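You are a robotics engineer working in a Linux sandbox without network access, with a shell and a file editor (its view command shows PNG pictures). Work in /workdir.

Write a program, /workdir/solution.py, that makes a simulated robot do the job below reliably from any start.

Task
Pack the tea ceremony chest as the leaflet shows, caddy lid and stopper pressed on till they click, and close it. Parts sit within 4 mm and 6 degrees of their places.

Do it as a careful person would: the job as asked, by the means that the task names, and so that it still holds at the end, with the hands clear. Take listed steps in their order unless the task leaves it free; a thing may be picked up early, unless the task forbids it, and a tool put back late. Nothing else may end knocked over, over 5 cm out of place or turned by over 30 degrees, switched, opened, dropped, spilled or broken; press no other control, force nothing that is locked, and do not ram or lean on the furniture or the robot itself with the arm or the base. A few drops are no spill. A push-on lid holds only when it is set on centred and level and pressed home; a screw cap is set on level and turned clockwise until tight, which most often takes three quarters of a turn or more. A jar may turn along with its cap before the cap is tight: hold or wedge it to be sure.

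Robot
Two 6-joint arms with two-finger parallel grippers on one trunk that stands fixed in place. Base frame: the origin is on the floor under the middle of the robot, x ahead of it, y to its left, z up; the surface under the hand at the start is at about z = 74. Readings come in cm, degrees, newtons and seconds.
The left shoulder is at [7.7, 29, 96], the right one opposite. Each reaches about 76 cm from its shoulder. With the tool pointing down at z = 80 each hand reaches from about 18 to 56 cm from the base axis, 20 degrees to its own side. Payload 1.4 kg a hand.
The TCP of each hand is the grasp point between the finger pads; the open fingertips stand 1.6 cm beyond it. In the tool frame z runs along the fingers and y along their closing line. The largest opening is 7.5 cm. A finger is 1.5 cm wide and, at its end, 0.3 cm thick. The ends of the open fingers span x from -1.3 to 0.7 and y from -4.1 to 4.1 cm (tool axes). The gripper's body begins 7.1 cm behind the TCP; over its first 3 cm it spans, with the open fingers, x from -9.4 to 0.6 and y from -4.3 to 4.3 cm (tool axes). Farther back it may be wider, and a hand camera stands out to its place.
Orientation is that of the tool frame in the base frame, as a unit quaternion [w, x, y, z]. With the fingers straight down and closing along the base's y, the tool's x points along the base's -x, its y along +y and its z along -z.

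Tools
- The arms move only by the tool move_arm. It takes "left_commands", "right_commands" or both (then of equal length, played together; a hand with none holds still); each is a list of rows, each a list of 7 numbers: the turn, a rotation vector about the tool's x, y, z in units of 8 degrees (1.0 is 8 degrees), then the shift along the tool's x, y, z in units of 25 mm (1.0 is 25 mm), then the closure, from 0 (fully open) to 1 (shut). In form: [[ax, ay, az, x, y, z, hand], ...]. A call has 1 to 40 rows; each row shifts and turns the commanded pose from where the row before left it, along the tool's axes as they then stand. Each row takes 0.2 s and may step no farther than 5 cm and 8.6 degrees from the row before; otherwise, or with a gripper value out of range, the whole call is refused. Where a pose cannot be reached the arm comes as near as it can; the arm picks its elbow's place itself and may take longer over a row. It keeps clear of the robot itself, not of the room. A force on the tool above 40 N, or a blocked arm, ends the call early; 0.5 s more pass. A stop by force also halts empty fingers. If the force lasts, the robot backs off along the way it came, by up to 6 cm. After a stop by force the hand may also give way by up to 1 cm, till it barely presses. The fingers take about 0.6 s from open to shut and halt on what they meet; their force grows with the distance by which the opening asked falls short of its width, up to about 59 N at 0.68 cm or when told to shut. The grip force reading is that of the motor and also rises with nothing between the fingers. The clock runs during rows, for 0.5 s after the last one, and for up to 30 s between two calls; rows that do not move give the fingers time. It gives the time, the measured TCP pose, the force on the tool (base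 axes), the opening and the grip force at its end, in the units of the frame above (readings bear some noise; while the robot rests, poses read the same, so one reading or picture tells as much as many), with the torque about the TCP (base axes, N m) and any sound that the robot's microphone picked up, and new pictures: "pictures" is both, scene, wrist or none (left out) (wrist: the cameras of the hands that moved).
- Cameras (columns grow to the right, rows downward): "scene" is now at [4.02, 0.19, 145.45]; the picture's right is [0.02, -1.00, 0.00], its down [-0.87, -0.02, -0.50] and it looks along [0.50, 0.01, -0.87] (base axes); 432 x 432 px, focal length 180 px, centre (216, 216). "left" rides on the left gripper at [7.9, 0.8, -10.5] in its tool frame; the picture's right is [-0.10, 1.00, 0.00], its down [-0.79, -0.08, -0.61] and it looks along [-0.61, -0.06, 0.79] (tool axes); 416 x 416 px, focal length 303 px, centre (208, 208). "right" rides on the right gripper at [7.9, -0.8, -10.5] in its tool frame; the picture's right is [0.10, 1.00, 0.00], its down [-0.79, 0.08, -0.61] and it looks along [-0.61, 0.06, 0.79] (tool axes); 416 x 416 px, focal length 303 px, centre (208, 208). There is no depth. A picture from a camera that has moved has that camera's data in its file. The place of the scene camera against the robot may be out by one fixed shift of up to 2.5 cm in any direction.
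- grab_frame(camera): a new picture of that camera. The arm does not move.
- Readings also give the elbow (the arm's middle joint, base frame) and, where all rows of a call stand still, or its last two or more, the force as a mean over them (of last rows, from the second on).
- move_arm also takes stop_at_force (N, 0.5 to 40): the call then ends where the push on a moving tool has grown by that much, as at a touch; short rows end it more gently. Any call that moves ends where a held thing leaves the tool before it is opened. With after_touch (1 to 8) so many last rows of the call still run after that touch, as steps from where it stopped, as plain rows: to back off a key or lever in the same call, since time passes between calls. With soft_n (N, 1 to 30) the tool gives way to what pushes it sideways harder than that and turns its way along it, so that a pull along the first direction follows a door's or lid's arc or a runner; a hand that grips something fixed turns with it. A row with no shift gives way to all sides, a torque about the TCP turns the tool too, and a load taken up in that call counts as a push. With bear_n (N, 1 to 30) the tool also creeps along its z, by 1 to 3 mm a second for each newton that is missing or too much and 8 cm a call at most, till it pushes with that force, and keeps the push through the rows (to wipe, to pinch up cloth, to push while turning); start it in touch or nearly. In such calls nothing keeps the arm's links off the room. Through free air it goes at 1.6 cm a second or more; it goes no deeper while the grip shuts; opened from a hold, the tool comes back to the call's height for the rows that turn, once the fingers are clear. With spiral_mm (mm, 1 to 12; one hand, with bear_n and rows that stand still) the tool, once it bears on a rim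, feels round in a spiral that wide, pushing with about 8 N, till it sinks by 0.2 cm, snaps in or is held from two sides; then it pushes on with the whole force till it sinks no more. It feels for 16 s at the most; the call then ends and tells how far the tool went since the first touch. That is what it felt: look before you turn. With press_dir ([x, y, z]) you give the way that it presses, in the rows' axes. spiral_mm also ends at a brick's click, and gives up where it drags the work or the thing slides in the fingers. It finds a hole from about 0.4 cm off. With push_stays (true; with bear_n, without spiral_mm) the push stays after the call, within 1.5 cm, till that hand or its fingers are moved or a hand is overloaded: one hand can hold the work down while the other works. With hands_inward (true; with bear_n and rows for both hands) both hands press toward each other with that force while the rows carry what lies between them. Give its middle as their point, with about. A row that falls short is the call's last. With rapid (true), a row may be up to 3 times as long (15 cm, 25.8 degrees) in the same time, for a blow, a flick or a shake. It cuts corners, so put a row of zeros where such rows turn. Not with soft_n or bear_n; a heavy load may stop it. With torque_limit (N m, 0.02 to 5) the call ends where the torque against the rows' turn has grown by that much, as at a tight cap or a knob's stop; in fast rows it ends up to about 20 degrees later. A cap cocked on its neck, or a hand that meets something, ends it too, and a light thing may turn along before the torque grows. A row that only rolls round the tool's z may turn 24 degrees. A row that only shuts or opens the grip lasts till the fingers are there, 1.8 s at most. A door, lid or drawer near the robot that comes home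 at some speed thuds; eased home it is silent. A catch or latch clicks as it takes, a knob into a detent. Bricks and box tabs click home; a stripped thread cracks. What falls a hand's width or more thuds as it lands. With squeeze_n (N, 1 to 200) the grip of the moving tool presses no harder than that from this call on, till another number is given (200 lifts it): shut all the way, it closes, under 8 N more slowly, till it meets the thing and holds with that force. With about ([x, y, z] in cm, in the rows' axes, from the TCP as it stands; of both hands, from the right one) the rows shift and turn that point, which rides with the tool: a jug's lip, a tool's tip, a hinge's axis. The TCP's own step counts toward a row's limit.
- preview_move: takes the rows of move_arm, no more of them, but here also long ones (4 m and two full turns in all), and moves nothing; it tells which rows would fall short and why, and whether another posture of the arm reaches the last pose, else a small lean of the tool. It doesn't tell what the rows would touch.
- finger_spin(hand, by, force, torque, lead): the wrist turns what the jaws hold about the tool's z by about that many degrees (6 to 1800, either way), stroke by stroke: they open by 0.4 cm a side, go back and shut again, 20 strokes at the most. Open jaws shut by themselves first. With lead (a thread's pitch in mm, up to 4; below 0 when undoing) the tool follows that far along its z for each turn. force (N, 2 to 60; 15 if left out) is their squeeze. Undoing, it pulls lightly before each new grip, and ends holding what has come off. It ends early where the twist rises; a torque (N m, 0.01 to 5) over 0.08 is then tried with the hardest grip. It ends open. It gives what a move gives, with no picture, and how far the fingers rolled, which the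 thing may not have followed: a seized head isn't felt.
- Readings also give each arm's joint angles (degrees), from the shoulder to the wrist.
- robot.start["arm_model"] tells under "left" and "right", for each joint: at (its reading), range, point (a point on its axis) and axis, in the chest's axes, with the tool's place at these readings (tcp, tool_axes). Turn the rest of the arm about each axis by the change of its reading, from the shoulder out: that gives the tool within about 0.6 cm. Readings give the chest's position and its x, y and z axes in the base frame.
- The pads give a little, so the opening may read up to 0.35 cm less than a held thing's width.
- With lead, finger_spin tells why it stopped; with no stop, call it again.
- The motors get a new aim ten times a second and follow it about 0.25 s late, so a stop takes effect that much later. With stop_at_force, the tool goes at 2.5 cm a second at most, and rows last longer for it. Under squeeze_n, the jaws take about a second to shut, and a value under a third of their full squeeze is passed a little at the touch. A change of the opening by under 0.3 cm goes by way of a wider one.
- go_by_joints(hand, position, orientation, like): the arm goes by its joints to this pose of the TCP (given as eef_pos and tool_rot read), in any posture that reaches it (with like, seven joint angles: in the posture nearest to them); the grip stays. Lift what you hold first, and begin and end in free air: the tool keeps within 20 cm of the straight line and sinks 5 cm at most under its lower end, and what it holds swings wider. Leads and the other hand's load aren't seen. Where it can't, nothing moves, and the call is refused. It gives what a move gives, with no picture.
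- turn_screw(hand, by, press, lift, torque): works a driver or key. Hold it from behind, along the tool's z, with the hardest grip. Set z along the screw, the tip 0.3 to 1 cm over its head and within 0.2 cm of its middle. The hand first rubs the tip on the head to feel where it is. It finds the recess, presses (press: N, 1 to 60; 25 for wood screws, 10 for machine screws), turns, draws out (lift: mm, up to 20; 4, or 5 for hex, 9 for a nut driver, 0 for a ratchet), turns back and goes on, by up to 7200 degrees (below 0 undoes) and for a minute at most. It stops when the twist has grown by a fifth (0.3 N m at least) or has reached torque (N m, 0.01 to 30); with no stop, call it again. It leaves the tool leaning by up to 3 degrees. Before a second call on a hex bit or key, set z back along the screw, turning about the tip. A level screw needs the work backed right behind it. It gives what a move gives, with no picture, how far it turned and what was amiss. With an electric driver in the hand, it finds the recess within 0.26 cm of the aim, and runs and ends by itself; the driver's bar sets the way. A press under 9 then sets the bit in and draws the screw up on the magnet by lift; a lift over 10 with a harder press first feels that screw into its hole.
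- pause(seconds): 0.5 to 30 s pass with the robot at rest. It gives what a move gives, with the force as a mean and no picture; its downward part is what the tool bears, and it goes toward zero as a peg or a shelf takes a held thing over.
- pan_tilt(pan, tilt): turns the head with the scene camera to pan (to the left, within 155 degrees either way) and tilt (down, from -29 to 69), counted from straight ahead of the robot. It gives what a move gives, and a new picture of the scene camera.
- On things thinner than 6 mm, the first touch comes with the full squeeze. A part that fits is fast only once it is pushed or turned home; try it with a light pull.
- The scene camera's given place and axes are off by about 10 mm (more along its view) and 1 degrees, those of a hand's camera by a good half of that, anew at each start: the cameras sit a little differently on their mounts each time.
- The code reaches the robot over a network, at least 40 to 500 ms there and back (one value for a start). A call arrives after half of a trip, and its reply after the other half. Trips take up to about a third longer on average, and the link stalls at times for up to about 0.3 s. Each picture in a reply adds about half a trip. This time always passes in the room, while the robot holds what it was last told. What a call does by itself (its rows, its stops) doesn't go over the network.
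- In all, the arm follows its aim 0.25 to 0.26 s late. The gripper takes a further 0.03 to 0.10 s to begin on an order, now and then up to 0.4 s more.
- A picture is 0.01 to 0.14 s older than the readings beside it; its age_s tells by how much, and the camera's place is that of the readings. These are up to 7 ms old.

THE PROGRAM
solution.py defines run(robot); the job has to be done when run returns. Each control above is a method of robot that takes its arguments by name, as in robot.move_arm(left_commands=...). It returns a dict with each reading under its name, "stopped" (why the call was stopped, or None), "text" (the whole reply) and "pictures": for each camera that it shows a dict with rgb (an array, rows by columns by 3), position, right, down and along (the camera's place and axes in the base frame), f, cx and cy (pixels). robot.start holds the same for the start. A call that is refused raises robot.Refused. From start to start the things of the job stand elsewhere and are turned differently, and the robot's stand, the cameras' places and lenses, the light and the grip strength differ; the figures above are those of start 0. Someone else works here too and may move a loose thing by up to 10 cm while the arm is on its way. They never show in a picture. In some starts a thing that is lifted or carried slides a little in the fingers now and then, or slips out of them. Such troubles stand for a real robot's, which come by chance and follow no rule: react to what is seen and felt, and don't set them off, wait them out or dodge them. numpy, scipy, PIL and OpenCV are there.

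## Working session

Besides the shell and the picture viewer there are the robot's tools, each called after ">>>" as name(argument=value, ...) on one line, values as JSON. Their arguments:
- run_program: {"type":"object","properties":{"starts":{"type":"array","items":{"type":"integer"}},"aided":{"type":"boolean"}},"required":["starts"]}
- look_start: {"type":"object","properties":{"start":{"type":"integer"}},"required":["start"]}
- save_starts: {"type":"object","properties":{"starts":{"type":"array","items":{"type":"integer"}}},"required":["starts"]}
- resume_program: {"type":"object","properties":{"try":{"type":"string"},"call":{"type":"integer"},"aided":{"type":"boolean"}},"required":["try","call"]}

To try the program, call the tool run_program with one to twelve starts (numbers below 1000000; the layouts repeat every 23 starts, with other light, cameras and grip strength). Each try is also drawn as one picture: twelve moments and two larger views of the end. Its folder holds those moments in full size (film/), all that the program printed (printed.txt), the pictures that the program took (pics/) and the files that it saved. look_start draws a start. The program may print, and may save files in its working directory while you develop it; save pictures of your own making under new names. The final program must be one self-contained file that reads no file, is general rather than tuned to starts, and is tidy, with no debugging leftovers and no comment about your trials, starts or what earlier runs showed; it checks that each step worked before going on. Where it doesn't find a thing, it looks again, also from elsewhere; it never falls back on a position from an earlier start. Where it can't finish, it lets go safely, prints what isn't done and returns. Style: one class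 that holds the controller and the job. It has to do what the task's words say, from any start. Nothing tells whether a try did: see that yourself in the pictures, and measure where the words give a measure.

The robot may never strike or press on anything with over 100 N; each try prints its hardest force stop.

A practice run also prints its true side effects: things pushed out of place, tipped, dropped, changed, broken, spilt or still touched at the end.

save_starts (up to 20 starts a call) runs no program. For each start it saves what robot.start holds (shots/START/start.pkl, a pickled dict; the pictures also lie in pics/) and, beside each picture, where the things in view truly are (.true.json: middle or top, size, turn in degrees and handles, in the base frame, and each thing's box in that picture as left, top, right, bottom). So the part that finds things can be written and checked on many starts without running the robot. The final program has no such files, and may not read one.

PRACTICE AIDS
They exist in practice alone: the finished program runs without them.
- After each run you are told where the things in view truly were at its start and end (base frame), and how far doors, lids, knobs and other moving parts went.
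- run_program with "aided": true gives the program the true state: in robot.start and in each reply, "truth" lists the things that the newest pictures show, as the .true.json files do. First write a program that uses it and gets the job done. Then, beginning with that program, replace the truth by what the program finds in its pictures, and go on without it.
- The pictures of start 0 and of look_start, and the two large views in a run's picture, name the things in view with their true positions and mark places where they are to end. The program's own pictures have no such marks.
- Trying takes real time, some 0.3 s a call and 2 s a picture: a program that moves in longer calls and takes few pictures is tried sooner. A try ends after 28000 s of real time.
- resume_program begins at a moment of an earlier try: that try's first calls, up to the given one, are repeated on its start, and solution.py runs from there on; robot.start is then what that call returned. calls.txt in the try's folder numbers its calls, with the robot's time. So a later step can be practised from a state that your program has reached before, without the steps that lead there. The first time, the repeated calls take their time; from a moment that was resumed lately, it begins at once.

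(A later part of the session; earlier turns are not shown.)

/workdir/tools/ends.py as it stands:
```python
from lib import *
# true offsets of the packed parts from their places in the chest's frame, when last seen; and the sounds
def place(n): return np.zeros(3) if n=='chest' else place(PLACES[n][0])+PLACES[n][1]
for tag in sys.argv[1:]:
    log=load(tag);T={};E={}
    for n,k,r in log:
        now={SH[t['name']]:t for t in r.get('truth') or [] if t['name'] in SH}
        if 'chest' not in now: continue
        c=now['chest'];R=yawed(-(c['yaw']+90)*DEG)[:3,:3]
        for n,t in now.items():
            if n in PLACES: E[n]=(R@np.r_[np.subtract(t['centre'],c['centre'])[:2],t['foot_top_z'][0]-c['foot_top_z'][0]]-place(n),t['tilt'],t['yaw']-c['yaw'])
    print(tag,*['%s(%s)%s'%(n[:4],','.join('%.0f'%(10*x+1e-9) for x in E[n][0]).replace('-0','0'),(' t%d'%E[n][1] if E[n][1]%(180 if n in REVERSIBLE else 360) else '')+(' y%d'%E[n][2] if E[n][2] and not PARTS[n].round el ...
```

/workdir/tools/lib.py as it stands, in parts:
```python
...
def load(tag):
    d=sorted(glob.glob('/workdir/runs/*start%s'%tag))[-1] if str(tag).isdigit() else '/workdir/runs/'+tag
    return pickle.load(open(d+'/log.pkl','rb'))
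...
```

>>> run_program(starts=[94,140,163,186,77,81,83,84,85,86,87,88], aided=true)

```text
start 94: the program ran to its end; ended at 1216 s after 760 calls; force stops 0; side effects: none; picture: runs/034_start94/film.png
truly, at the start (base frame, cm): tea chest middle [53.0, 2.0, 79.3], turned -90.0 degrees; matcha bowl middle [51.3, -17.5, 77.8], turned -90.0 degrees; purple pad middle [31.9, -27.4, 75.4], turned 138.0 degrees; red caddy middle [43.9, -31.4, 76.6], turned 148.0 degrees; black tube middle [59.1, -39.4, 76.5], turned 101.0 degrees; bamboo whisk middle [41.9, -24.7, 78.4], turned 21.0 degrees; blue sweets jar middle [55.7, -25.9, 77.5], turned 77.0 degrees; pink holder middle [32.0, 26.6, 77.0], turned -1.0 degrees; linen roll middle [28.5, -18.9, 78.0], turned 17.0 degrees; upper tier middle [53.0, 27.2, 76.6], turned -90.0 degrees; scoop case middle [38.5, 33.2, 75.8], turned 74.0 degrees; folded hand fan middle [25.6, 26.6, 74.9], turned 85.0 degrees; chest lid middle [35.0, 2.0, 76.3], turned -90.0 degrees; caddy lid middle [41.5, -39.4, 75.0], turned -33.0 degrees; straw stopper middle [35.8, -22.3, 76.1], turned -92.0 degrees; green work board middle [44.5, 2.0, 74.9], turned -90.0 degrees
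truly, at the end (base frame, cm): tea chest middle [39.8, -0.8, 79.3], turned -89.0 degrees; upper tier middle [39.8, -0.8, 84.6], turned -89.0 degrees; chest lid middle [39.8, -0.9, 86.9], turned -89.0 degrees; green work board middle [44.5, 2.0, 74.9], turned -90.0 degrees
Trying again: the holder is not where it was
Trying again: the cap is not where it was
The chest is packed and closed.
real 2081 cpu 153 MB 404

start 140: the program ran to its end; ended at 1146 s after 762 calls; force stops 0; side effects: none; picture: runs/034_start140/film.png
truly, at the start (base frame, cm): tea chest middle [53.0, 2.0, 79.3], turned -90.0 degrees; matcha bowl middle [51.3, -17.5, 77.8], turned -90.0 degrees; purple pad middle [31.9, -27.4, 75.4], turned 138.0 degrees; red caddy middle [43.9, -31.4, 76.6], turned 148.0 degrees; black tube middle [59.1, -39.4, 76.5], turned 101.0 degrees; bamboo whisk middle [41.9, -24.7, 78.4], turned 21.0 degrees; blue sweets jar middle [55.7, -25.9, 77.5], turned 77.0 degrees; pink holder middle [32.0, 26.6, 77.0], turned -1.0 degrees; linen roll middle [28.5, -18.9, 78.0], turned 17.0 degrees; upper tier middle [53.0, 27.2, 76.6], turned -90.0 degrees; scoop case middle [38.5, 33.2, 75.8], turned 74.0 degrees; folded hand fan middle [25.6, 26.6, 74.9], turned 85.0 degrees; chest lid middle [35.0, 2.0, 76.3], turned -90.0 degrees; caddy lid middle [41.5, -39.4, 75.0], turned -33.0 degrees; straw stopper middle [35.8, -22.3, 76.1], turned -92.0 degrees; green work board middle [44.5, 2.0, 74.9], turned -90.0 degrees
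truly, at the end (base frame, cm): tea chest middle [39.8, -0.9, 79.3], turned -90.0 degrees; upper tier middle [39.8, -0.9, 84.6], turned -90.0 degrees; chest lid middle [39.8, -0.9, 86.9], turned -90.0 degrees; green work board middle [44.5, 2.0, 74.9], turned -90.0 degrees
Trying again: the caddy is not where it was
The chest is packed and closed.
real 2044 cpu 163 MB 429

start 163: the program ran to its end; ended at 1251 s after 774 calls; force stops 0; side effects: none; picture: runs/034_start163/film.png
truly, at the start (base frame, cm): tea chest middle [53.0, 2.0, 79.3], turned -90.0 degrees; matcha bowl middle [51.3, -17.5, 77.8], turned -90.0 degrees; purple pad middle [31.9, -27.4, 75.4], turned 138.0 degrees; red caddy middle [43.9, -31.4, 76.6], turned 148.0 degrees; black tube middle [59.1, -39.4, 76.5], turned 101.0 degrees; bamboo whisk middle [41.9, -24.7, 78.4], turned 21.0 degrees; blue sweets jar middle [55.7, -25.9, 77.5], turned 77.0 degrees; pink holder middle [32.0, 26.6, 77.0], turned -1.0 degrees; linen roll middle [28.5, -18.9, 78.0], turned 17.0 degrees; upper tier middle [53.0, 27.2, 76.6], turned -90.0 degrees; scoop case middle [38.5, 33.2, 75.8], turned 74.0 degrees; folded hand fan middle [25.6, 26.6, 74.9], turned 85.0 degrees; chest lid middle [35.0, 2.0, 76.3], turned -90.0 degrees; caddy lid middle [41.5, -39.4, 75.0], turned -33.0 degrees; straw stopper middle [35.8, -22.3, 76.1], turned -92.0 degrees; green work board middle [44.5, 2.0, 74.9], turned -90.0 degrees
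truly, at the end (base frame, cm): tea chest middle [39.9, -0.8, 79.3], turned -90.0 degrees; upper tier middle [39.8, -0.8, 84.6], turned -90.0 degrees; chest lid middle [39.8, -0.8, 86.9], turned -90.0 degrees; green work board middle [44.5, 2.0, 74.9], turned -90.0 degrees
Trying again: the cap is not where it was
The chest is packed and closed.
real 2162 cpu 163 MB 423

start 186: the program ran to its end; ended at 1156 s after 793 calls; force stops 0; side effects: none; picture: runs/034_start186/film.png
truly, at the start (base frame, cm): tea chest middle [53.0, 2.0, 79.3], turned -90.0 degrees; matcha bowl middle [51.3, -17.5, 77.8], turned -90.0 degrees; purple pad middle [31.9, -27.4, 75.4], turned 138.0 degrees; red caddy middle [43.9, -31.4, 76.6], turned 148.0 degrees; black tube middle [59.1, -39.4, 76.5], turned 101.0 degrees; bamboo whisk middle [41.9, -24.7, 78.4], turned 21.0 degrees; blue sweets jar middle [55.7, -25.9, 77.5], turned 77.0 degrees; pink holder middle [32.0, 26.6, 77.0], turned -1.0 degrees; linen roll middle [28.5, -18.9, 78.0], turned 17.0 degrees; upper tier middle [53.0, 27.2, 76.6], turned -90.0 degrees; scoop case middle [38.5, 33.2, 75.8], turned 74.0 degrees; folded hand fan middle [25.6, 26.6, 74.9], turned 85.0 degrees; chest lid middle [35.0, 2.0, 76.3], turned -90.0 degrees; caddy lid middle [41.5, -39.4, 75.0], turned -33.0 degrees; straw stopper middle [35.8, -22.3, 76.1], turned -92.0 degrees; green work board middle [44.5, 2.0, 74.9], turned -90.0 degrees
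truly, at the end (base frame, cm): tea chest middle [40.2, -0.9, 79.3], turned -90.0 degrees; upper tier middle [40.3, -1.0, 84.6], turned -90.0 degrees; chest lid middle [40.2, -1.0, 86.9], turned -90.0 degrees; green work board middle [44.5, 2.0, 74.9], turned -90.0 degrees
Trying again: the cap is not where it was
The chest is packed and closed.
real 2091 cpu 175 MB 407

start 77: the program ran to its end; ended at 1079 s after 694 calls; force stops 0; side effects: none; picture: runs/034_start77/film.png
truly, at the start (base frame, cm): tea chest middle [53.0, -3.0, 79.3], turned -90.0 degrees; matcha bowl middle [50.2, -22.8, 77.8], turned 83.0 degrees; purple pad middle [49.5, -42.1, 74.4], turned -56.0 degrees; red caddy middle [32.6, -25.0, 76.6], turned -76.0 degrees; black tube middle [66.6, -36.6, 76.0], turned 83.0 degrees; bamboo whisk middle [34.7, -35.0, 78.4], turned 159.0 degrees; blue sweets jar middle [39.2, -42.5, 76.5], turned -172.0 degrees; pink holder middle [51.5, 14.0, 77.0], turned -21.0 degrees; linen roll middle [46.5, -34.7, 78.0], turned -158.0 degrees; upper tier middle [56.9, 30.2, 76.6], turned 9.0 degrees; scoop case middle [40.5, 24.5, 75.8], turned -90.0 degrees; folded hand fan middle [37.1, 30.5, 75.8], turned 90.0 degrees; chest lid middle [35.0, -3.0, 76.3], turned -90.0 degrees; caddy lid middle [27.0, -41.7, 75.5], turned 1.0 degrees; straw stopper middle [38.9, -30.4, 76.1], turned 119.0 degrees; green work board middle [44.5, -3.0, 74.9], turned -90.0 degrees
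truly, at the end (base frame, cm): tea chest middle [39.4, -2.2, 79.3], turned -91.0 degrees; upper tier middle [39.3, -2.3, 84.6], turned -91.0 degrees; chest lid middle [39.3, -2.4, 86.9], turned -91.0 degrees; green work board middle [44.5, -3.0, 74.9], turned -90.0 degrees
The chest is packed and closed.
real 1910 cpu 131 MB 383

start 81: the program ran to its end; ended at 1339 s after 368 calls; force stops 0; side effects: cha tube on the floor; picture: runs/034_start81/film.png
truly, at the start (base frame, cm): tea chest middle [57.6, -13.8, 79.3], turned -91.0 degrees; matcha bowl middle [55.4, -33.3, 77.8], turned -91.0 degrees; purple pad middle [59.8, -46.9, 75.4], turned -14.0 degrees; red caddy middle [43.2, -31.7, 76.6], turned 175.0 degrees; black tube middle [70.4, -50.3, 76.0], turned -99.0 degrees; bamboo whisk middle [39.9, -56.9, 75.2], turned 164.0 degrees; blue sweets jar middle [47.6, -56.2, 76.5], turned 46.0 degrees; pink holder middle [31.4, 19.5, 76.0], turned -116.0 degrees; linen roll middle [34.9, -32.2, 78.0], turned 55.0 degrees; upper tier middle [58.3, 11.3, 76.6], turned -91.0 degrees; scoop case middle [46.6, 8.9, 75.8], turned -98.0 degrees; folded hand fan middle [38.3, 12.7, 75.8], turned -91.0 degrees; chest lid middle [39.6, -13.4, 76.3], turned -91.0 degrees; caddy lid middle [47.4, -44.0, 76.0], turned 125.0 degrees; straw stopper middle [35.2, -51.5, 75.1], turned 29.0 degrees; green work board middle [49.1, -13.6, 74.9], turned -91.0 degrees
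truly, at the end (base frame, cm): tea chest middle [41.0, -11.9, 79.3], turned -92.0 degrees; matcha bowl middle [55.4, -33.3, 77.8], turned -91.0 degrees; purple pad middle [59.8, -46.9, 75.4], turned -14.0 degrees; red caddy middle [43.2, -31.7, 76.6], turned 175.0 degrees; bamboo whisk middle [39.9, -56.9, 75.2], turned 164.0 degrees; blue sweets jar middle [47.6, -56.2, 76.5], turned 46.0 degrees; pink holder middle [31.4, 19.5, 76.0], turned -116.0 degrees; linen roll middle [34.9, -32.2, 78.0], turned 55.0 degrees; upper tier middle [58.3, 11.3, 76.6], turned -91.0 degrees; scoop case middle [46.6, 8.9, 75.8], turned -98.0 degrees; folded hand fan middle [38.3, 12.7, 75.8], turned -91.0 degrees; chest lid middle [55.4, 41.1, 75.3], turned -1.0 degrees; caddy lid middle [47.4, -44.0, 76.0], turned 125.0 degrees; straw stopper middle [35.2, -51.5, 75.1], turned 29.0 degrees; green work board middle [49.1, -13.6, 74.9], turned -91.0 degrees
Trying again: the lid slipped out of the fingers
Trying again: the tube slipped out of the fingers
Trying again: the tube is nowhere to be seen
Trying again: the tube is not where it was
Trying again: the tube is nowhere to be seen
Trying again: the tube is nowhere to be seen
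Trying again: the tube was missed by the fingers
Stopped: the tube could not be brought to its place.  Not done: tube, bowl, holder, jar, stopper, pad, whisk, caddy, linen, cap, tier, fan, case, lid.
real 2175 cpu 502 MB 325

start 83: the program ran to its end; ended at 1116 s after 757 calls; force stops 0; side effects: none; picture: runs/034_start83/film.png
truly, at the start (base frame, cm): tea chest middle [58.0, -8.0, 79.3], turned -90.0 degrees; matcha bowl middle [56.3, -27.5, 77.8], turned -90.0 degrees; purple pad middle [32.9, -45.6, 75.2], turned -91.0 degrees; red caddy middle [45.8, -25.0, 76.6], turned -90.0 degrees; black tube middle [71.6, -43.6, 76.0], turned 91.0 degrees; bamboo whisk middle [32.6, -31.5, 78.4], turned -15.0 degrees; blue sweets jar middle [43.6, -32.9, 77.5], turned 4.0 degrees; pink holder middle [46.0, 8.0, 77.0], turned -90.0 degrees; linen roll middle [39.5, -49.4, 77.0], turned 101.0 degrees; upper tier middle [58.0, 17.2, 76.6], turned -90.0 degrees; scoop case middle [45.5, 19.5, 75.8], turned -90.0 degrees; folded hand fan middle [34.4, 30.1, 75.7], turned -107.0 degrees; chest lid middle [40.0, -8.0, 76.3], turned -90.0 degrees; caddy lid middle [64.1, -51.2, 75.0], turned -121.0 degrees; straw stopper middle [65.6, -36.1, 76.1], turned 39.0 degrees; green work board middle [49.5, -8.0, 74.9], turned -90.0 degrees
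truly, at the end (base frame, cm): tea chest middle [39.6, -5.4, 79.3], turned -93.0 degrees; matcha bowl middle [39.9, -0.1, 78.4], turned -55.0 degrees; red caddy middle [39.7, -0.3, 79.7], turned -82.0 degrees; black tube middle [42.6, -12.2, 78.1], turned 80.0 degrees; bamboo whisk middle [42.7, -12.2, 79.4], turned 31.0 degrees; blue sweets jar middle [36.0, -12.1, 78.1], turned -29.0 degrees; linen roll middle [35.3, -7.0, 79.0], turned 147.0 degrees; upper tier middle [58.0, 17.2, 76.6], turned -90.0 degrees; scoop case middle [45.5, 19.5, 75.8], turned -90.0 degrees; folded hand fan middle [34.4, 30.1, 75.7], turned -107.0 degrees; chest lid middle [54.5, 41.0, 75.3], turned 0.0 degrees; caddy lid middle [39.7, -0.3, 81.8], turned -83.0 degrees; straw stopper middle [36.0, -12.1, 81.0], turned 82.0 degrees; green work board middle [49.5, -8.0, 74.9], turned -90.0 degrees
Trying again: the pad is blocked from this side
Stopped: the tier could not be brought to its place.  Not done: tier, fan, case, lid.
real 2018 cpu 152 MB 377

start 84: the program ran to its end; ended at 1346 s after 835 calls; force stops 0; side effects: none; picture: runs/034_start84/film.png
truly, at the start (base frame, cm): tea chest middle [58.0, 7.0, 79.3], turned -90.0 degrees; matcha bowl middle [56.3, -12.5, 77.8], turned -90.0 degrees; purple pad middle [54.6, -34.1, 74.4], turned -154.0 degrees; red caddy middle [46.6, -17.6, 76.6], turned 65.0 degrees; black tube middle [34.7, -32.5, 76.9], turned -46.0 degrees; bamboo whisk middle [72.7, -26.3, 75.2], turned 98.0 degrees; blue sweets jar middle [47.4, -34.3, 75.9], turned -180.0 degrees; pink holder middle [38.3, 21.5, 77.0], turned -16.0 degrees; linen roll middle [63.4, -18.1, 78.0], turned 83.0 degrees; upper tier middle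 [58.0, 32.2, 76.6], turned -90.0 degrees; scoop case middle [46.1, 44.3, 75.8], turned -94.0 degrees; folded hand fan middle [38.0, 33.0, 75.8], turned -90.0 degrees; chest lid middle [40.0, 7.0, 76.3], turned -90.0 degrees; caddy lid middle [31.7, -16.4, 75.8], turned -164.0 degrees; straw stopper middle [38.9, -20.6, 76.1], turned -94.0 degrees; green work board middle [49.5, 7.0, 74.9], turned -90.0 degrees
truly, at the end (base frame, cm): tea chest middle [41.9, 4.2, 79.3], turned -89.0 degrees; upper tier middle [41.8, 4.1, 84.6], turned -89.0 degrees; chest lid middle [41.8, 4.1, 86.9], turned -89.0 degrees; green work board middle [49.5, 7.0, 74.9], turned -90.0 degrees
Trying again: the tube is not where it was
Trying again: the bowl is not where it was
Trying again: the whisk is not where it was
The chest is packed and closed.
real 2417 cpu 231 MB 454

start 85: the program ran to its end; ended at 1069 s after 739 calls; force stops 0; side effects: none; picture: runs/034_start85/film.png
truly, at the start (base frame, cm): tea chest middle [58.0, -3.0, 79.3], turned -90.0 degrees; matcha bowl middle [60.2, -22.1, 77.8], turned -55.0 degrees; purple pad middle [60.8, -43.5, 74.4], turned 179.0 degrees; red caddy middle [46.9, -19.0, 76.6], turned -54.0 degrees; black tube middle [43.7, -45.4, 76.5], turned 27.0 degrees; bamboo whisk middle [38.7, -27.2, 78.4], turned 119.0 degrees; blue sweets jar middle [34.3, -17.9, 77.5], turned -115.0 degrees; pink holder middle [46.0, 11.4, 77.0], turned -59.0 degrees; linen roll middle [54.4, -46.5, 77.0], turned -100.0 degrees; upper tier middle [58.0, 22.2, 76.6], turned -90.0 degrees; scoop case middle [45.5, 24.5, 75.8], turned -90.0 degrees; folded hand fan middle [36.8, 20.8, 75.8], turned 121.0 degrees; chest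 lid middle [40.0, -3.0, 76.3], turned -90.0 degrees; caddy lid middle [67.7, -40.5, 75.5], turned 157.0 degrees; straw stopper middle [56.8, -37.1, 76.1], turned -34.0 degrees; green work board middle [49.5, -3.0, 74.9], turned -90.0 degrees
truly, at the end (base frame, cm): tea chest middle [40.4, -2.1, 79.3], turned -91.0 degrees; upper tier middle [40.4, -2.1, 84.6], turned -91.0 degrees; chest lid middle [40.4, -2.2, 86.9], turned -91.0 degrees; green work board middle [49.5, -3.0, 74.9], turned -90.0 degrees
Trying again: the stopper is not where it was
The chest is packed and closed.
real 2018 cpu 181 MB 388

start 86: the program ran to its end; ended at 1537 s after 820 calls; force stops 0; side effects: none; picture: runs/034_start86/film.png
truly, at the start (base frame, cm): tea chest middle [58.0, 7.0, 79.3], turned -90.0 degrees; matcha bowl middle [56.3, -12.5, 77.8], turned -90.0 degrees; purple pad middle [63.8, -28.2, 75.4], turned -160.0 degrees; red caddy middle [45.0, -10.6, 76.6], turned 154.0 degrees; black tube middle [32.9, -22.2, 77.5], turned -1.0 degrees; bamboo whisk middle [61.4, -20.4, 78.4], turned 81.0 degrees; blue sweets jar middle [30.8, -11.3, 77.0], turned 82.0 degrees; pink holder middle [30.4, 36.5, 75.3], turned -88.0 degrees; linen roll middle [34.5, -33.7, 74.9], turned 0.0 degrees; upper tier middle [58.0, 32.2, 76.6], turned -90.0 degrees; scoop case middle [45.5, 34.5, 75.8], turned -90.0 degrees; folded hand fan middle [38.0, 33.0, 75.8], turned -90.0 degrees; chest lid middle [40.0, 7.0, 76.3], turned -90.0 degrees; caddy lid middle [39.0, -37.9, 75.0], turned 148.0 degrees; straw stopper middle [54.5, -29.2, 76.1], turned -117.0 degrees; green work board middle [49.5, 7.0, 74.9], turned -90.0 degrees
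truly, at the end (base frame, cm): tea chest middle [40.6, 4.2, 79.3], turned -89.0 degrees; upper tier middle [40.7, 4.2, 84.6], turned -89.0 degrees; chest lid middle [40.7, 4.1, 86.9], turned -89.0 degrees; green work board middle [49.5, 7.0, 74.9], turned -90.0 degrees
Trying again: the chest is not where it was
The chest is packed and closed.
real 2594 cpu 204 MB 448

start 87: the program ran to its end; ended at 1235 s after 810 calls; force stops 0; side effects: none; picture: runs/034_start87/film.png
truly, at the start (base frame, cm): tea chest middle [53.0, -3.0, 79.3], turned -90.0 degrees; matcha bowl middle [51.3, -22.5, 77.8], turned -90.0 degrees; red caddy middle [40.8, -20.0, 76.6], turned -90.0 degrees; black tube middle [29.0, -44.1, 76.5], turned -113.0 degrees; bamboo whisk middle [44.7, -43.6, 77.4], turned 103.0 degrees; blue sweets jar middle [31.8, -33.8, 77.5], turned 166.0 degrees; pink holder middle [27.9, 29.3, 77.0], turned -71.0 degrees; linen roll middle [46.1, -33.1, 78.0], turned -160.0 degrees; upper tier middle [53.0, 22.2, 76.6], turned -90.0 degrees; scoop case middle [41.5, 20.8, 75.8], turned 88.0 degrees; folded hand fan middle [36.1, 19.0, 75.8], turned -91.0 degrees; chest lid middle [35.0, -3.0, 76.3], turned -90.0 degrees; caddy lid middle [69.4, -28.7, 75.0], turned 15.0 degrees; straw stopper middle [36.5, -36.9, 76.1], turned -85.0 degrees; green work board middle [44.5, -3.0, 74.9], turned -90.0 degrees
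truly, at the end (base frame, cm): tea chest middle [40.5, -2.1, 79.3], turned -91.0 degrees; upper tier middle [40.5, -2.2, 84.6], turned -91.0 degrees; chest lid middle [40.4, -2.1, 86.9], turned -90.0 degrees; green work board middle [44.5, -3.0, 74.9], turned -90.0 degrees
Trying again: the fan is not where it was
The chest is packed and closed.
real 2181 cpu 162 MB 414

start 88: the program ran to its end; ended at 1855 s after 815 calls; force stops 0; side effects: none; picture: runs/034_start88/film.png
truly, at the start (base frame, cm): tea chest middle [53.0, 2.0, 79.3], turned -90.0 degrees; matcha bowl middle [60.7, -38.7, 76.8], turned -40.0 degrees; purple pad middle [57.3, -27.4, 75.4], turned -179.0 degrees; red caddy middle [33.7, -23.4, 76.6], turned 32.0 degrees; black tube middle [34.7, -38.2, 76.5], turned -48.0 degrees; bamboo whisk middle [25.7, -34.8, 77.4], turned -102.0 degrees; blue sweets jar middle [55.2, -17.9, 77.5], turned 180.0 degrees; pink holder middle [28.0, 24.7, 77.0], turned -166.0 degrees; linen roll middle [45.7, -17.1, 78.0], turned 163.0 degrees; upper tier middle [53.0, 27.2, 76.6], turned -90.0 degrees; scoop case middle [40.5, 29.5, 75.8], turned -90.0 degrees; folded hand fan middle [33.0, 28.0, 75.8], turned -90.0 degrees; chest lid middle [35.0, 2.0, 76.3], turned -90.0 degrees; caddy lid middle [48.5, -41.0, 75.0], turned 113.0 degrees; straw stopper middle [47.8, -13.8, 76.1], turned -80.0 degrees; green work board middle [44.5, 2.0, 74.9], turned -90.0 degrees
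truly, at the end (base frame, cm): tea chest middle [40.0, -1.0, 79.3], turned -89.0 degrees; upper tier middle [40.0, -1.0, 84.6], turned -89.0 degrees; scoop case middle [40.5, 29.5, 75.8], turned -90.0 degrees; folded hand fan middle [33.0, 28.0, 75.8], turned -90.0 degrees; chest lid middle [39.8, 56.7, 75.3], turned 0.0 degrees; green work board middle [44.5, 2.0, 74.9], turned -90.0 degrees
Trying again: the bowl is not where it was
Trying again: the cap is not where it was
Trying again: the chest is not where it was
Trying again: the chest is nowhere to be seen
Trying again: the chest is nowhere to be seen
Trying again: the chest is nowhere to be seen
Trying again: the chest is nowhere to be seen
Trying again: the chest is nowhere to be seen
Trying again: the chest is nowhere to be seen
Stopped: the tier could not be brought to its place.  Not done: tier, fan, case, lid.
real 2977 cpu 354 MB 452
```

```bash
cd /workdir/tools; python ends.py $(cd ../runs; ls -d 034_*) | sed -E 's/[a-z]+\(-?[0-2],-?[0-2],-?[01]\) ?//g'; grep -v "settle\|park\|@" ../runs/034_start81/notes.txt | cut -c1-210 | sed -n '17,130p'
```

```text
034_start140 pad(1,3,0) whis(0,3,0) ['snap', 'snap']
034_start163 t180 y1 ['snap', 'snap']
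034_start186 ['snap', 'snap']
034_start77 ['snap', 'snap']
034_start81 tube(210,-1275,-763) t90 bowl(151,-261,-6) hold(-67,328,-16) jar(114,-370,-16) stop(-11,-328,-59) pad(200,-395,-22) whis(-28,-384,-29) t95 cadd(29,-249,-31) line(-14,-187,-10) cap(75,-371,-58) tier(165,238,-80) y1 fan(0,245,-86) y1 case(13,210,-86) y-6 lid(125,535,-116) y91 ['thud, thud']
034_start83 tier(172,235,-80) y3 fan(-35,352,-96) t6 y-14 case(10,252,-86) y3 lid(125,471,-116) y93 ['snap', 'snap']
034_start84 ['snap', 'snap']
034_start85 ['snap', 'snap']
034_start86 line(0,3,0) ['snap', 'pop', 'snap', 'snap']
034_start87 whis(0,3,0) y1 y1 ['snap', 'snap']
034_start88 fan(-29,291,-86) y-1 case(-26,305,-86) y-1 lid(8,577,-116) y89 ['snap', 'snap']
034_start94 ['snap', 'snap']
18 92s     see lid True l86/293 
20 94s     see lid True l76/230 
25 103s   picked lid True w 1.58
26 105s    ODD {'stopped': 'stopped in row 6 (left hand): the held thing left the tool; the commanded pose is now the measured one', 'stopped in row 6 (left hand)': 'the held thing left the tool; the commanded 
26 105s    ERR move the lid slipped out of the fingers
38 132s    cand lid 0.79 [ 38.4 -12.8  75. ] t0 0.46 [ 37.4 -12.8  74.9] t6 0.26 [ 35.1 -12.7  75. ] t0
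38 132s  searched lid 11 [ 38.42 -12.79  75.  ] TRUE [38.9, -12.8, 76.3]
38 132s  pick lid left h2.3 p30 last at [ 38.42 -12.79  75.  ] t0 TRUE [38.9, -12.8, 76.3] 0
41 145s     see lid True l86/290 
43 148s     see lid True l84/222 
47 154s   picked lid True w 1.55
49 156s     see lid True l84/174 
53 169s     see lid True l69/174 
55 172s     see lid True l64/172 l64/178 l64/177 
60 178s     see lid True l77/260 
60 178s == tube pack
60 178s  pick chest right h7.0 p25 last at [ 57.12 -13.76  75.02] t0 TRUE [57.6, -13.8, 79.3] 0
63 186s     see chest True r75/531 
65 188s     see chest True r78/472 
69 196s   picked chest True w 0.59
74 206s     see chest True r77/523 
74 206s  pick tube right h1.1 p135 stage at [ 67.63 -49.87  75.93] t89 TRUE [70.4, -50.3, 76.0] 90
77 220s     see tube True r89/132 
79 222s     see tube True r91/127 
85 232s   picked tube True w 3.86
87 234s     see tube True r94/86 
88 238s    ODD {'stopped': 'stopped in row 10 (right hand): the held thing left the tool; the commanded pose is now the measured one', 'stopped in row 10 (right hand)': 'the held thing left the tool; the comman
88 238s    ERR set_down the tube slipped out of the fingers
89 240s    ODD {'heard': 'thud, thud'}
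99 255s    cand tube
115 323s    cand tube 0.22 [32.9 -8.9 76.6] t106
128 369s    cand tube 0.32 [ 36.8 -12.   76.3] t85 0.31 [ 33.7 -12.6  75.4] t90 0.23 [36.9 -7.4 75.6] t85
128 369s    ERR search the tube is nowhere to be seen
138 396s    cand tube
154 479s    cand tube 0.36 [ 36.  -14.1  76.5] t109 0.25 [ 33.  -13.6  76.6] t105 0.24 [ 78.9 -74.4  79.1] t136
163 512s    cand tube 0.51 [28.1 -8.4 83.9] t91 0.38 [ 36.7 -15.8  76.9] t86 0.34 [ 36.6 -16.8  76.4] t86
163 512s  searched tube 34 [28.13 -8.39 83.94] TRUE [60.6, -146.8, 2.0]
163 512s  pick tube left h2.5 p115 stage at [28.13 -8.39 83.94] t91 TRUE [60.6, -146.8, 2.0] 90
167 539s     see tube False l15/102 l16/102 
167 539s    ERR pick the tube is not where it was
179 560s    cand tube 0.40 [34.6 -8.7 78.9] t123 0.35 [36.1 -9.4 78. ] t106 0.29 [ 35.9 -11.1  78.4] t106
188 597s    cand tube 0.34 [ 24.  -12.8  76.4] t101 0.31 [ 36.7 -14.5  75.9] t87 0.24 [25.3 -9.3 85. ] t99
197 636s    cand tube 0.32 [24.  -7.1 76.2] t100
207 685s    cand tube 0.31 [ 36.8 -11.7  76.8] t87 0.27 [ 36.8 -10.4  76.6] t87 0.25 [ 32.4 -12.9  82.9] t77
223 760s    cand tube
223 760s    ERR search the tube is nowhere to be seen
232 794s    cand tube 0.30 [35.3 -9.9 78.2] t115 0.26 [ 42.4 -17.1  77.8] t92 0.22 [36.5 -9.8 76.2] t95
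241 832s    cand tube 0.34 [ 36.6 -15.5  76. ] t87 0.21 [28.1 -6.4 77.4] t91
250 862s    cand tube 0.34 [ 42.7 -18.1  77.1] t94 0.25 [ 37.4 -27.9  76.2] t86
259 901s    cand tube 0.23 [ 35.4 -14.5  77.5] t64
275 973s    cand tube 0.25 [ 74.4 -55.7  74.7] t14 0.21 [ 80.4 -60.1  74. ] t1
281 997s    NOWATCH left
284 1000s    NOWATCH left
284 1000s    cand tube
284 1000s    NOWATCH right
284 1000s    NOWATCH left
284 1000s    NOWATCH right
284 1000s    NOWATCH left
284 1000s    NOWATCH right
284 1000s    NOWATCH left
284 1000s    cand tube 0.21 [ 80.4 -60.1  74. ] t1
284 1000s    ERR search the tube is nowhere to be seen
293 1034s    cand tube 0.29 [35.3 -9.8 78.3] t115 0.27 [36.5 -9.9 77.1] t95 0.24 [ 30.  -14.6  76.5] t76
302 1071s    cand tube 0.41 [ 36.6 -15.6  75.3] t87 0.23 [34.1 -7.  76.1] t80
311 1099s    cand tube 0.28 [ 36.7 -12.   76.4] t88 0.25 [ 23.9 -10.7  76.1] t99 0.24 [28.1 -9.3 78.6] t90
320 1141s    cand tube 0.36 [ 36.7 -14.9  76.6] t86 0.31 [ 33.6 -17.1  75.9] t85 0.29 [ 24.1 -10.9  76.6] t100
336 1216s    cand tube 0.27 [ 32.9 -13.3  77.3] t105 0.27 [ 32.7 -14.6  77.7] t105 0.25 [ 72.7 -63.9  79.2] t164
345 1252s    cand tube 0.44 [ 36.8 -14.7  78.7] t86 0.28 [ 34.3 -12.5  78.7] t131 0.28 [ 33.7 -12.1  75.3] t90
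354 1290s    cand tube 0.50 [ 36.7 -13.6  77.8] t90 0.24 [ 34.1 -14.4  78.8] t133
354 1290s  searched tube 70 [ 36.68 -13.56  77.85] TRUE [60.6, -146.8, 2.0]
354 1290s  pick tube right h1.1 p-90 stage at [ 36.68 -13.56  77.85] t90 TRUE [60.6, -146.8, 2.0] 90
357 1309s     see tube True r57/116 r65/114 r66/116 bel [-10.27   4.86   2.86] t98.5 TRUE [  21.   -127.53  -76.32] t90
357 1309s   picked tube False w 6.40
357 1309s  pick tube right h1.1 p-100 stage at [ 36.   -13.42  78.5 ] t98 TRUE [60.6, -146.8, 2.0] 90
360 1320s     see tube True r66/113 r62/81 r68/115 bel [-10.32   4.89   2.91] t98.9 TRUE [  21.   -127.53  -76.32] t90
362 1322s     see tube True r52/133 r67/125 r66/123 bel [-10.32   4.86   3.12] t103.8 TRUE [  21.   -127.53  -76.32] t90
365 1329s    ERR pick the tube was missed by the fingers
365 1329s    ERR persist the tube could not be brought to its place
```

```bash
cd /workdir/tools; grep -A60 "== tier" ../runs/034_start83/notes.txt | cut -c1-200 | head -50; echo; grep -A70 "== tier" ../runs/034_start88/notes.txt | cut -c1-200 | head -48
```

```text
656 970s == tier pack
656 970s  pick chest right h7.0 p15 last at [39.73 -5.97 75.04] t0 TRUE [40.4, -6.2, 79.3] 0
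656 970s     park left 15
660 981s     see chest True r82/336 
662 983s     see chest True r82/383 
663 985s     settle 0 [-0.05 -0.06 -0.04]
664 987s   picked chest True w 0.58
669 993s     see chest True r77/365 
669 993s  pick chest right h7.0 p15 last at [38.98 -5.17 75.03] t0 TRUE [39.7, -5.5, 79.3] 0
672 997s     see chest True r82/333 
674 1000s     see chest True r79/386 
675 1002s     settle 0 [-0.06 -0.05 -0.04]
676 1004s   picked chest True w 0.58
681 1010s     see chest True r84/359 
681 1010s  pick chest right h7.0 p15 last at [38.97 -5.13 75.01] t0 TRUE [39.7, -5.5, 79.3] 0
684 1014s     see chest True r80/335 
686 1016s     see chest True r79/372 
689 1020s     settle 2 [-0.02 -0.04  0.01]
690 1022s   picked chest True w 0.58
695 1028s     see chest True r83/365 
695 1028s  pick chest right h7.0 p15 last at [38.97 -5.2  74.97] t0 TRUE [39.7, -5.4, 79.3] 0
698 1032s     see chest True r81/342 
700 1035s     see chest True r81/377 
701 1037s     settle 0 [-0.01 -0.02  0.05]
702 1039s   picked chest True w 0.58
707 1045s     see chest True r84/361 
707 1045s  pick chest right h7.0 p15 last at [38.94 -5.11 75.01] t0 TRUE [39.7, -5.4, 79.3] 0
710 1048s     see chest True r81/337 
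712 1051s     see chest True r80/377 
713 1052s     settle 0 [0.04 0.01 0.03]
714 1055s   picked chest True w 0.58
719 1060s     see chest True r83/360 
719 1060s  pick chest right h7.0 p15 last at [38.95 -5.12 75.02] t0 TRUE [39.7, -5.4, 79.3] 0
722 1064s     see chest True r82/337 
724 1067s     see chest True r80/380 
725 1068s     settle 0 [-0.02 -0.05 -0.02]
726 1071s   picked chest True w 0.58
731 1077s     see chest True r83/359 
731 1077s  pick chest right h7.0 p15 last at [38.94 -5.11 75.02] t0 TRUE [39.6, -5.4, 79.3] 0
734 1080s     see chest True r79/340 
736 1083s     see chest True r80/383 
737 1085s     settle 0 [ 0.   -0.04  0.03]
738 1087s   picked chest True w 0.58
743 1093s     see chest True r84/366 
743 1093s  pick chest right h7.0 p15 last at [38.93 -5.13 75.04] t0 TRUE [39.6, -5.4, 79.3] 0
746 1097s     see chest True r81/340 
748 1099s     see chest True r81/381 
749 1101s     settle 0 [ 0.01 -0.07 -0.04]
750 1103s   picked chest True w 0.58
755 1109s     see chest True r82/363 

535 967s == tier pack
535 967s  pick tier left h1.7 p15 last at [51.94 26.93 75.01] t0 TRUE [53.0, 27.2, 76.6] 0
538 972s     see tier True l67/661 
540 974s     see tier True l69/625 
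541 976s     settle 0 [-0.04  0.03  0.04]
542 979s   picked tier True w 0.57
544 981s     see tier True l74/543 
544 981s     park right 15
551 1000s     see chest True r82/264 - 
551 1000s     see tier True r74/502 l73/540 bel [-0.18  0.44  3.7 ] t1.8 y0.0 TRUE [-0.19  0.4   3.3 ] t2 y0
554 1004s     see chest True r88/200 - 
554 1004s     see tier True r68/538 l74/541 bel [0.08 0.06 1.3 ] t0.1 y0.1 TRUE [0.  0.1 1.3] t0 y0
562 1016s     settle 8 [-0.05  0.02  0.  ]
564 1016s     see chest True r83/195 l94/124 
564 1016s     see tier True r68/552 l74/541 bel [ 0.07 -0.07  0.94] t0.2 y-0.2 TRUE [0.  0.  0.9] t0 y0
565 1019s   @dipped tool [ 0.04 -0.05  0.54] F [-4.8, 4.7, -1.2] bel [ 0.03 -0.05  0.54] t0.4 y-0.3 TRUE [0.  0.  0.6] t0 y0
566 1020s   @lowered tool [ 0.14 -0.23  0.33] F [2.5, -3.1, -0.6] bel [ 0.15 -0.23  0.33] t0.3 y-0.1 TRUE [-0.  -0.2  0.1] t1 y0
567 1022s   @lowered tool [ 0.14 -0.22  0.12] F [2.4, -1.2, 6.4] bel [ 0.14 -0.22  0.12] t0.3 y-0.1 TRUE [-0.  -0.2  0. ] t1 y0
568 1023s   @home tool [ 0.09 -0.14  0.24] F [1.6, -1.8, 0.2] bel [ 0.09 -0.15  0.24] t0.6 y-0.1 TRUE [-0.  -0.1  0. ] t1 y0
573 1027s     see chest False - r39/211 - r39/182 
573 1027s    ERR sits the chest is not where it was
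576 1032s     park left 15
583 1053s    cand chest 0.22 [26.8 16.9 74.7] t2 0.21 [26.2 14.9 75. ] t1
592 1078s    cand chest 0.22 [39.9 -3.3 73.9] t2
601 1099s    cand chest 0.27 [ 51.8 -42.7  74.5] t2 0.24 [38.9 -1.1 76.4] t4 0.21 [39.4 -1.3 74.8] t1
617 1161s    cand chest
617 1161s    ERR search the chest is nowhere to be seen
626 1193s    cand chest
642 1254s    cand chest
642 1254s    ERR search the chest is nowhere to be seen
651 1287s    cand chest 0.23 [38.6 -1.2 77.6] t0
660 1308s    cand chest 0.27 [38.7 -1.3 74.9] t0 0.23 [53.5 -1.1 74.3] t3 0.21 [38.6 -1.2 77.6] t0
676 1367s    cand chest 0.25 [38.7 -1.2 74.9] t1
685 1395s    cand chest
685 1395s    ERR search the chest is nowhere to be seen
695 1419s    cand chest 0.22 [38.4 14.2 74.7] t0
704 1441s    cand chest
720 1504s    cand chest
720 1504s    ERR search the chest is nowhere to be seen
729 1535s    cand chest 0.20 [27.4 15.6 74.9] t2
738 1561s    cand chest 0.20 [40.2 -1.7 74.6] t1
754 1623s    cand chest
754 1623s    ERR search the chest is nowhere to be seen
763 1656s    cand chest 0.23 [38.6 -1.2 77.6] t0
772 1681s    cand chest 0.25 [53.4  5.1 74.7] t0 0.23 [38.6 -1.2 77.6] t0
788 1744s    cand chest
788 1744s    ERR search the chest is nowhere to be seen
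788 1744s    ERR persist the tier could not be brought to its place
```

```bash
cd /workdir/tools; for s in 163 94 140 186; do echo "--- $s"; sed -n '/== fan/,/== lid/p' ../runs/034_start$s/notes.txt | grep -v "settle\|park\|@\|see tier\|see case True\|see fan True" | cut -c1-170; done; for s in 77 84 85 86 87; do echo "--- $s"; sed -n '/== fan/,/== lid/p' ../runs/034_start$s/notes.txt | grep "pick \|ERR\|SITS\|searched" | cut -c1-150; done
```

```text
--- 163
548 888s == fan pack
554 898s    NOWATCH right
557 901s    NOWATCH right
563 908s    NOWATCH right
566 911s    NOWATCH right
566 911s  pick fan left h0.8 p-45 stage at [24.32 26.79 75.01] t81 TRUE [25.6, 26.6, 74.9] 90
576 935s   picked fan True w 1.52
597 976s    cand fan 0.94 [39.3 19.8 75. ] t0
597 976s  searched fan 9 [39.27 19.81 75.  ] TRUE [39.6, 19.8, 75.8]
606 998s  pick fan left h1.5 p15 last at [39.33 19.83 74.99] t0 TRUE [39.6, 19.8, 75.8] 180
614 1012s   picked fan True w 1.72
652 1060s  SITS fan True bel [ 0.04 -0.07 -0.04] t1.4 y-0.2 TRUE [-0.   -0.1  -0.02] t180 y0
652 1060s == case pack
661 1083s  pick case left h1.5 p0 last at [38.22 33.25 75.06] t0 TRUE [38.5, 33.2, 75.8] 0
669 1097s   picked case True w 1.72
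703 1146s  SITS case False bel [ 0.06 -0.2  -0.03] t5.3 y0.6 TRUE [ 0.   -0.1  -0.02] t0 y1
703 1146s  pick case left h1.5 p25 last at [43.29 -0.94 83.63] t5 TRUE [43.5, -0.9, 84.4] 0
714 1163s   picked case True w 1.72
740 1192s  SITS case True bel [-0.04 -0.06  0.08] t0.1 y-0.2 TRUE [-0.1   0.   -0.02] t0 y0
740 1192s == lid pack
--- 94
539 853s == fan pack
560 883s  pick fan left h0.8 p177 stage at [25.89 26.87 74.94] t90 TRUE [25.6, 26.6, 74.9] 90
570 906s   picked fan True w 1.53
591 944s    cand fan 1.00 [55.3 43.1 74. ] t0
591 944s  searched fan 9 [55.25 43.12 74.  ] TRUE [55.6, 43.1, 74.8]
600 966s  pick fan left h1.5 p20 last at [55.3  43.12 73.97] t0 TRUE [55.6, 43.1, 74.8] 0
611 983s   picked fan True w 1.73
638 1022s  SITS fan True bel [ 0.09 -0.16 -0.14] t0.6 y0.2 TRUE [ 0.1  -0.14 -0.02] t0 y0
638 1022s == case pack
647 1044s  pick case left h1.5 p5 last at [38.13 33.24 75.05] t0 TRUE [38.5, 33.2, 75.8] 0
658 1062s   picked case True w 1.77
683 1101s  SITS case False bel [0.07 0.32 0.3 ] t2.0 y-0.4 TRUE [ 0.01  0.34 -0.02] t2 y0
683 1101s  pick case left h1.1 p25 last at [43.14 -0.45 83.93] t2 TRUE [43.4, -0.4, 84.8] 2
694 1118s   picked case True w 1.73
727 1154s  SITS case True bel [ 0.12 -0.09  0.04] t0.5 y0.1 TRUE [ 0.1  -0.16 -0.02] t0 y0
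727 1154s == lid pack
--- 140
595 872s == fan pack
613 898s  pick fan left h0.8 p177 stage at [25.78 25.26 74.94] t90 TRUE [25.6, 26.6, 74.9] 90
621 918s   picked fan True w 1.53
642 957s    cand fan 0.89 [56.2 43.6 74. ] t1
642 957s  searched fan 9 [56.19 43.54 74.  ] TRUE [56.6, 43.5, 74.8]
651 974s  pick fan left h1.5 p20 last at [56.19 43.57 73.99] t0 TRUE [56.6, 43.5, 74.8] 0
662 992s   picked fan True w 1.71
686 1022s  SITS fan True bel [-0.03 -0.15 -0.06] t1.1 y-0.4 TRUE [ 0.   -0.2  -0.02] t0 y0
686 1022s == case pack
695 1044s  pick case left h1.5 p0 last at [38.08 33.22 75.03] t0 TRUE [38.5, 33.2, 75.8] 0
704 1058s   picked case True w 1.80
728 1090s  SITS case True bel [0.1  0.01 0.06] t1.1 y-0.2 TRUE [ 0.1   0.   -0.02] t0 y0
728 1090s == lid pack
--- 186
566 820s == fan pack
584 841s    NOWATCH right
584 841s  pick fan left h0.8 p177 stage at [25.87 26.71 74.68] t90 TRUE [25.6, 26.6, 74.9] 90
592 860s   picked fan True w 1.52
613 896s    cand fan 0.95 [55.5 43.4 74. ] t0
613 896s  searched fan 9 [55.49 43.44 74.  ] TRUE [55.8, 43.4, 74.8]
622 917s  pick fan left h1.5 p20 last at [55.52 43.44 73.99] t0 TRUE [55.8, 43.4, 74.8] 0
631 931s   picked fan True w 1.73
658 965s  SITS fan True bel [ 0.   -0.07 -0.1 ] t0.7 y-0.3 TRUE [-0.    0.   -0.02] t0 y0
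658 965s == case pack
667 986s  pick case left h1.5 p0 last at [38.19 33.26 75.04] t0 TRUE [38.5, 33.2, 75.8] 0
676 1000s   picked case True w 1.73
710 1046s  SITS case False bel [0.2  0.31 0.34] t4.9 y0.1 TRUE [ 0.1   0.4  -0.02] t2 y0
710 1046s  pick case left h1.1 p25 last at [43.77 -0.62 83.95] t5 TRUE [43.9, -0.6, 84.8] 2
721 1060s   picked case True w 1.74
745 1083s  SITS case True bel [0.04 0.06 0.1 ] t1.2 y0.6 TRUE [ 0.    0.1  -0.02] t0 y0
745 1083s == lid pack
--- 77
532 826s  pick fan left h1.5 p25 last at [36.96 30.44 75.  ] t0 TRUE [37.1, 30.5, 75.8] 0
569 888s  SITS fan True bel [ 0.   -0.06 -0.11] t0.7 y0.0 TRUE [ 0.   -0.06 -0.02] t0 y0
578 909s  pick case left h1.5 p0 last at [40.36 24.46 75.04] t0 TRUE [40.5, 24.5, 75.8] 0
623 972s  SITS case False bel [0.1  0.29 0.32] t2.9 y0.4 TRUE [ 0.1   0.26 -0.02] t2 y1
623 972s  pick case right h1.1 p15 last at [42.87 -2.15 83.95] t3 TRUE [43.0, -2.1, 84.8] 2
660 1020s  SITS case True bel [-0.    0.    0.06] t0.2 y0.1 TRUE [ 0.   -0.04 -0.02] t0 y0
--- 84
609 1032s  pick fan left h1.5 p0 last at [36.73 33.29 75.  ] t0 TRUE [38.0, 33.0, 75.8] 0
695 1144s  SITS fan False bel [-0.02  0.39  0.28] t2.1 y1.3 TRUE [ 0.01  0.66 -0.02] t2 y1
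695 1144s  pick fan left h1.1 p10 last at [37.21  4.79 83.94] t2 TRUE [38.4, 4.7, 84.7] 2
736 1191s  SITS fan True bel [-0.11  0.05 -0.05] t0.4 y0.3 TRUE [-0.1   0.16 -0.02] t0 y0
745 1210s  pick case left h1.5 p0 last at [44.79 44.54 75.08] t6 TRUE [46.1, 44.3, 75.8] 7
786 1270s  SITS case True bel [ 0.02 -0.18 -0.27] t3.6 y0.2 TRUE [ 0.1   0.14 -0.02] t22 y0
--- 85
558 828s  pick fan left h1.5 p0 stage at [36.35 20.82 74.99] t0 TRUE [36.8, 20.8, 75.8] 0
582 864s  pick fan left h1.5 p15 last at [52.14 22.22 75.01] t0 TRUE [52.6, 22.1, 75.8] 0
645 942s  SITS fan True bel [-0.16  0.14 -0.07] t1.5 y0.1 TRUE [-0.2   0.13 -0.02] t0 y0
654 959s  pick case left h1.5 p10 last at [45.03 24.54 75.02] t0 TRUE [45.5, 24.5, 75.8] 0
708 1022s  SITS case True bel [0.19 0.06 0.06] t1.5 y0.4 TRUE [ 0.1   0.06 -0.02] t0 y0
--- 86
665 1262s  pick fan left h1.5 p0 last at [37.61 32.87 75.  ] t0 TRUE [38.0, 33.0, 75.8] 0
695 1319s  SITS fan True bel [ 0.01 -0.07 -0.01] t0.6 y-0.1 TRUE [-0.   -0.04 -0.02] t0 y0
704 1341s  pick case left h1.5 p0 last at [45.14 34.32 75.05] t0 TRUE [45.5, 34.5, 75.8] 0
746 1410s  SITS case False bel [-0.03  0.39  0.62] t18.8 y-0.4 TRUE [-0.09  0.34 -0.02] t20 y0
746 1410s  pick case left h1.1 p15 last at [43.96  4.42 84.23] t19 TRUE [44.1, 4.6, 85.0] 20
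789 1470s  SITS case True bel [ 0.05 -0.12  0.04] t0.2 y-0.1 TRUE [-0.   -0.06 -0.02] t0 y0
--- 87
528 824s  pick fan left h1.5 p5 last at [34.94 19.37 75.  ] t0 TRUE [36.1, 19.0, 75.8] 0
531 835s    ERR pick the fan is not where it was
541 856s  searched fan 9 [34.94 19.35 75.  ] TRUE [36.1, 19.0, 75.8]
550 879s  pick fan left h1.5 p5 last at [34.95 19.37 75.  ] t0 TRUE [36.1, 19.0, 75.8] 0
594 948s  SITS fan False bel [ 0.01 -0.08  0.23] t2.2 y0.2 TRUE [-0.01  0.74 -0.02] t2 y1
594 948s  pick fan left h1.1 p15 last at [35.85 -1.85 83.86] t2 TRUE [36.9, -1.3, 84.7] 2
649 1011s  SITS fan True bel [-0.05  0.01 -0.07] t0.1 y0.2 TRUE [ 0.   -0.06 -0.02] t0 y1
658 1027s  pick case left h1.5 p0 last at [40.35 21.18 75.05] t0 TRUE [41.5, 20.8, 75.8] 0
699 1089s  SITS case False bel [0.13 0.16 0.33] t3.6 y0.0 TRUE [ 0.1   0.16 -0.02] t2 y0
699 1089s  pick case left h1.1 p30 last at [43.2  -1.68 83.96] t3 TRUE [44.1, -2.0, 84.7] 2
752 1149s  SITS case True bel [-0.   -0.08  0.08] t0.5 y0.2 TRUE [ 0.   -0.04 -0.02] t0 y0
```

```bash
cd /workdir/tools; python t_top.py 034_start163 034_start94 034_start140 034_start186 034_start77 034_start84 034_start85 034_start86 034_start87 | sed 's/np.float64//'; python - <<'E'
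from lib import *
l=load('034_start81')
for i in range(84,100):
    n,k,r=l[i];t=[x for x in r.get('truth') or [] if x['name']=='black tube']
    print(i,n,r.get('clock'),r.get('right_eef_pos'),r.get('right_grip_width'),len(k.get('right_commands',[])),t and (t[0]['centre'],t[0]['tilt'],t[0]['yaw']),r.get('heard'))
print(np.array(l[88][1]['right_commands']).round(2)[:14])
E
```

```text
fan 0 40 [0.6  0.75 0.79 0.84 0.98 1.08]
case 0 71 [0.48 0.76 0.82 0.86 0.92 0.93]
case 1 13 [0.05 0.07 0.11 0.14 0.19 0.21]
('fan', '63', 591, 180, 0, 28, (0.7), 0.38)
('fan', '63', 597, 180, 0, 27, (0.7), 0.43)
('fan', '63', 600, 180, 0, 28, (0.8), 0.74)
('fan', '63', 603, 180, 0, 29, (0.8), 0.41)
('fan', '63', 606, 180, 0, 29, (0.8), 0.47)
84 move_arm 230.2 [68.65, -50.02, 76.96] 6.37 3 ([70.4, -50.3, 76.0], 90, -99.0) None
85 move_arm 232.2 [68.8, -50.13, 77.15] 3.86 1 ([70.4, -50.4, 76.0], 90, -99.0) None
86 move_arm 234.3 [68.56, -49.95, 81.15] 3.86 6 ([70.1, -50.3, 79.9], 91, -99.0) None
87 grab_frame None None None 0 ([70.1, -50.3, 79.9], 91, -99.0) None
88 move_arm 237.9 [69.25, -40.99, 89.51] 0.0 40 ([67.1, -60.9, 76.0], 90, -84.0) None
89 move_arm 240.3 [69.22, -41.06, 89.43] 0.0 0 ([49.0, -94.3, 5.8], 90, -109.0) thud, thud
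90 go_by_joints 241.4 [69.21, -41.0, 89.41] 0.0 0 ([51.8, -115.6, 2.0], 90, -74.0) None
91 move_arm 244.1 [57.0, -43.28, 90.86] 7.49 9 ([59.6, -143.2, 2.0], 90, -74.0) None
92 go_by_joints 245.1 [56.98, -43.17, 90.77] 7.49 0 ([60.5, -146.5, 2.0], 90, 106.0) None
93 grab_frame None None None 0 ([60.6, -146.8, 2.0], 90, 106.0) None
94 move_arm 248.5 [60.77, -29.74, 87.18] 7.49 10 ([60.6, -146.8, 2.0], 90, 106.0) None
95 go_by_joints 249.6 [60.78, -29.76, 87.26] 7.49 0 ([60.6, -146.8, 2.0], 90, 106.0) None
96 grab_frame None None None 0 ([60.6, -146.8, 2.0], 90, 106.0) None
97 move_arm 253.8 [56.64, -57.51, 89.02] 7.49 14 ([60.6, -146.8, 2.0], 90, 106.0) None
98 go_by_joints 254.9 [56.72, -57.51, 89.2] 7.49 0 ([60.6, -146.8, 2.0], 90, 106.0) None
99 grab_frame None None None 0 ([60.6, -146.8, 2.0], 90, 106.0) None
[[-0.04  0.17 -0.01  0.65  0.16  0.36  1.  ]
 [ 0.    0.    0.    0.    0.    0.    1.  ]
 [ 0.02 -0.09 -0.   -0.72 -0.13 -0.73  1.  ]
 [-0.    0.   -0.   -0.59 -0.1  -0.82  1.  ]
 [-0.12 -0.02 -0.1  -0.63  0.24 -0.85  1.  ]
 [-0.2  -0.07 -0.19 -0.48  0.87 -0.39  1.  ]
 [-0.24 -0.05 -0.22 -0.29  1.03 -0.1   1.  ]
 [-0.24 -0.05 -0.22 -0.26  1.05 -0.04  1.  ]
 [-0.24 -0.05 -0.22 -0.24  1.05  0.    1.  ]
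 [-0.24 -0.05 -0.22 -0.23  1.05  0.01  1.  ]
 [-0.27  0.1  -0.21  0.18  1.13  0.35  1.  ]
 [-0.24 -0.04 -0.22 -0.23  1.05  0.04  1.  ]
 [-0.25  0.04 -0.22  0.1   1.11  0.38  1.  ]
 [-0.23 -0.04 -0.22 -0.23  1.05  0.05  1.  ]]
```

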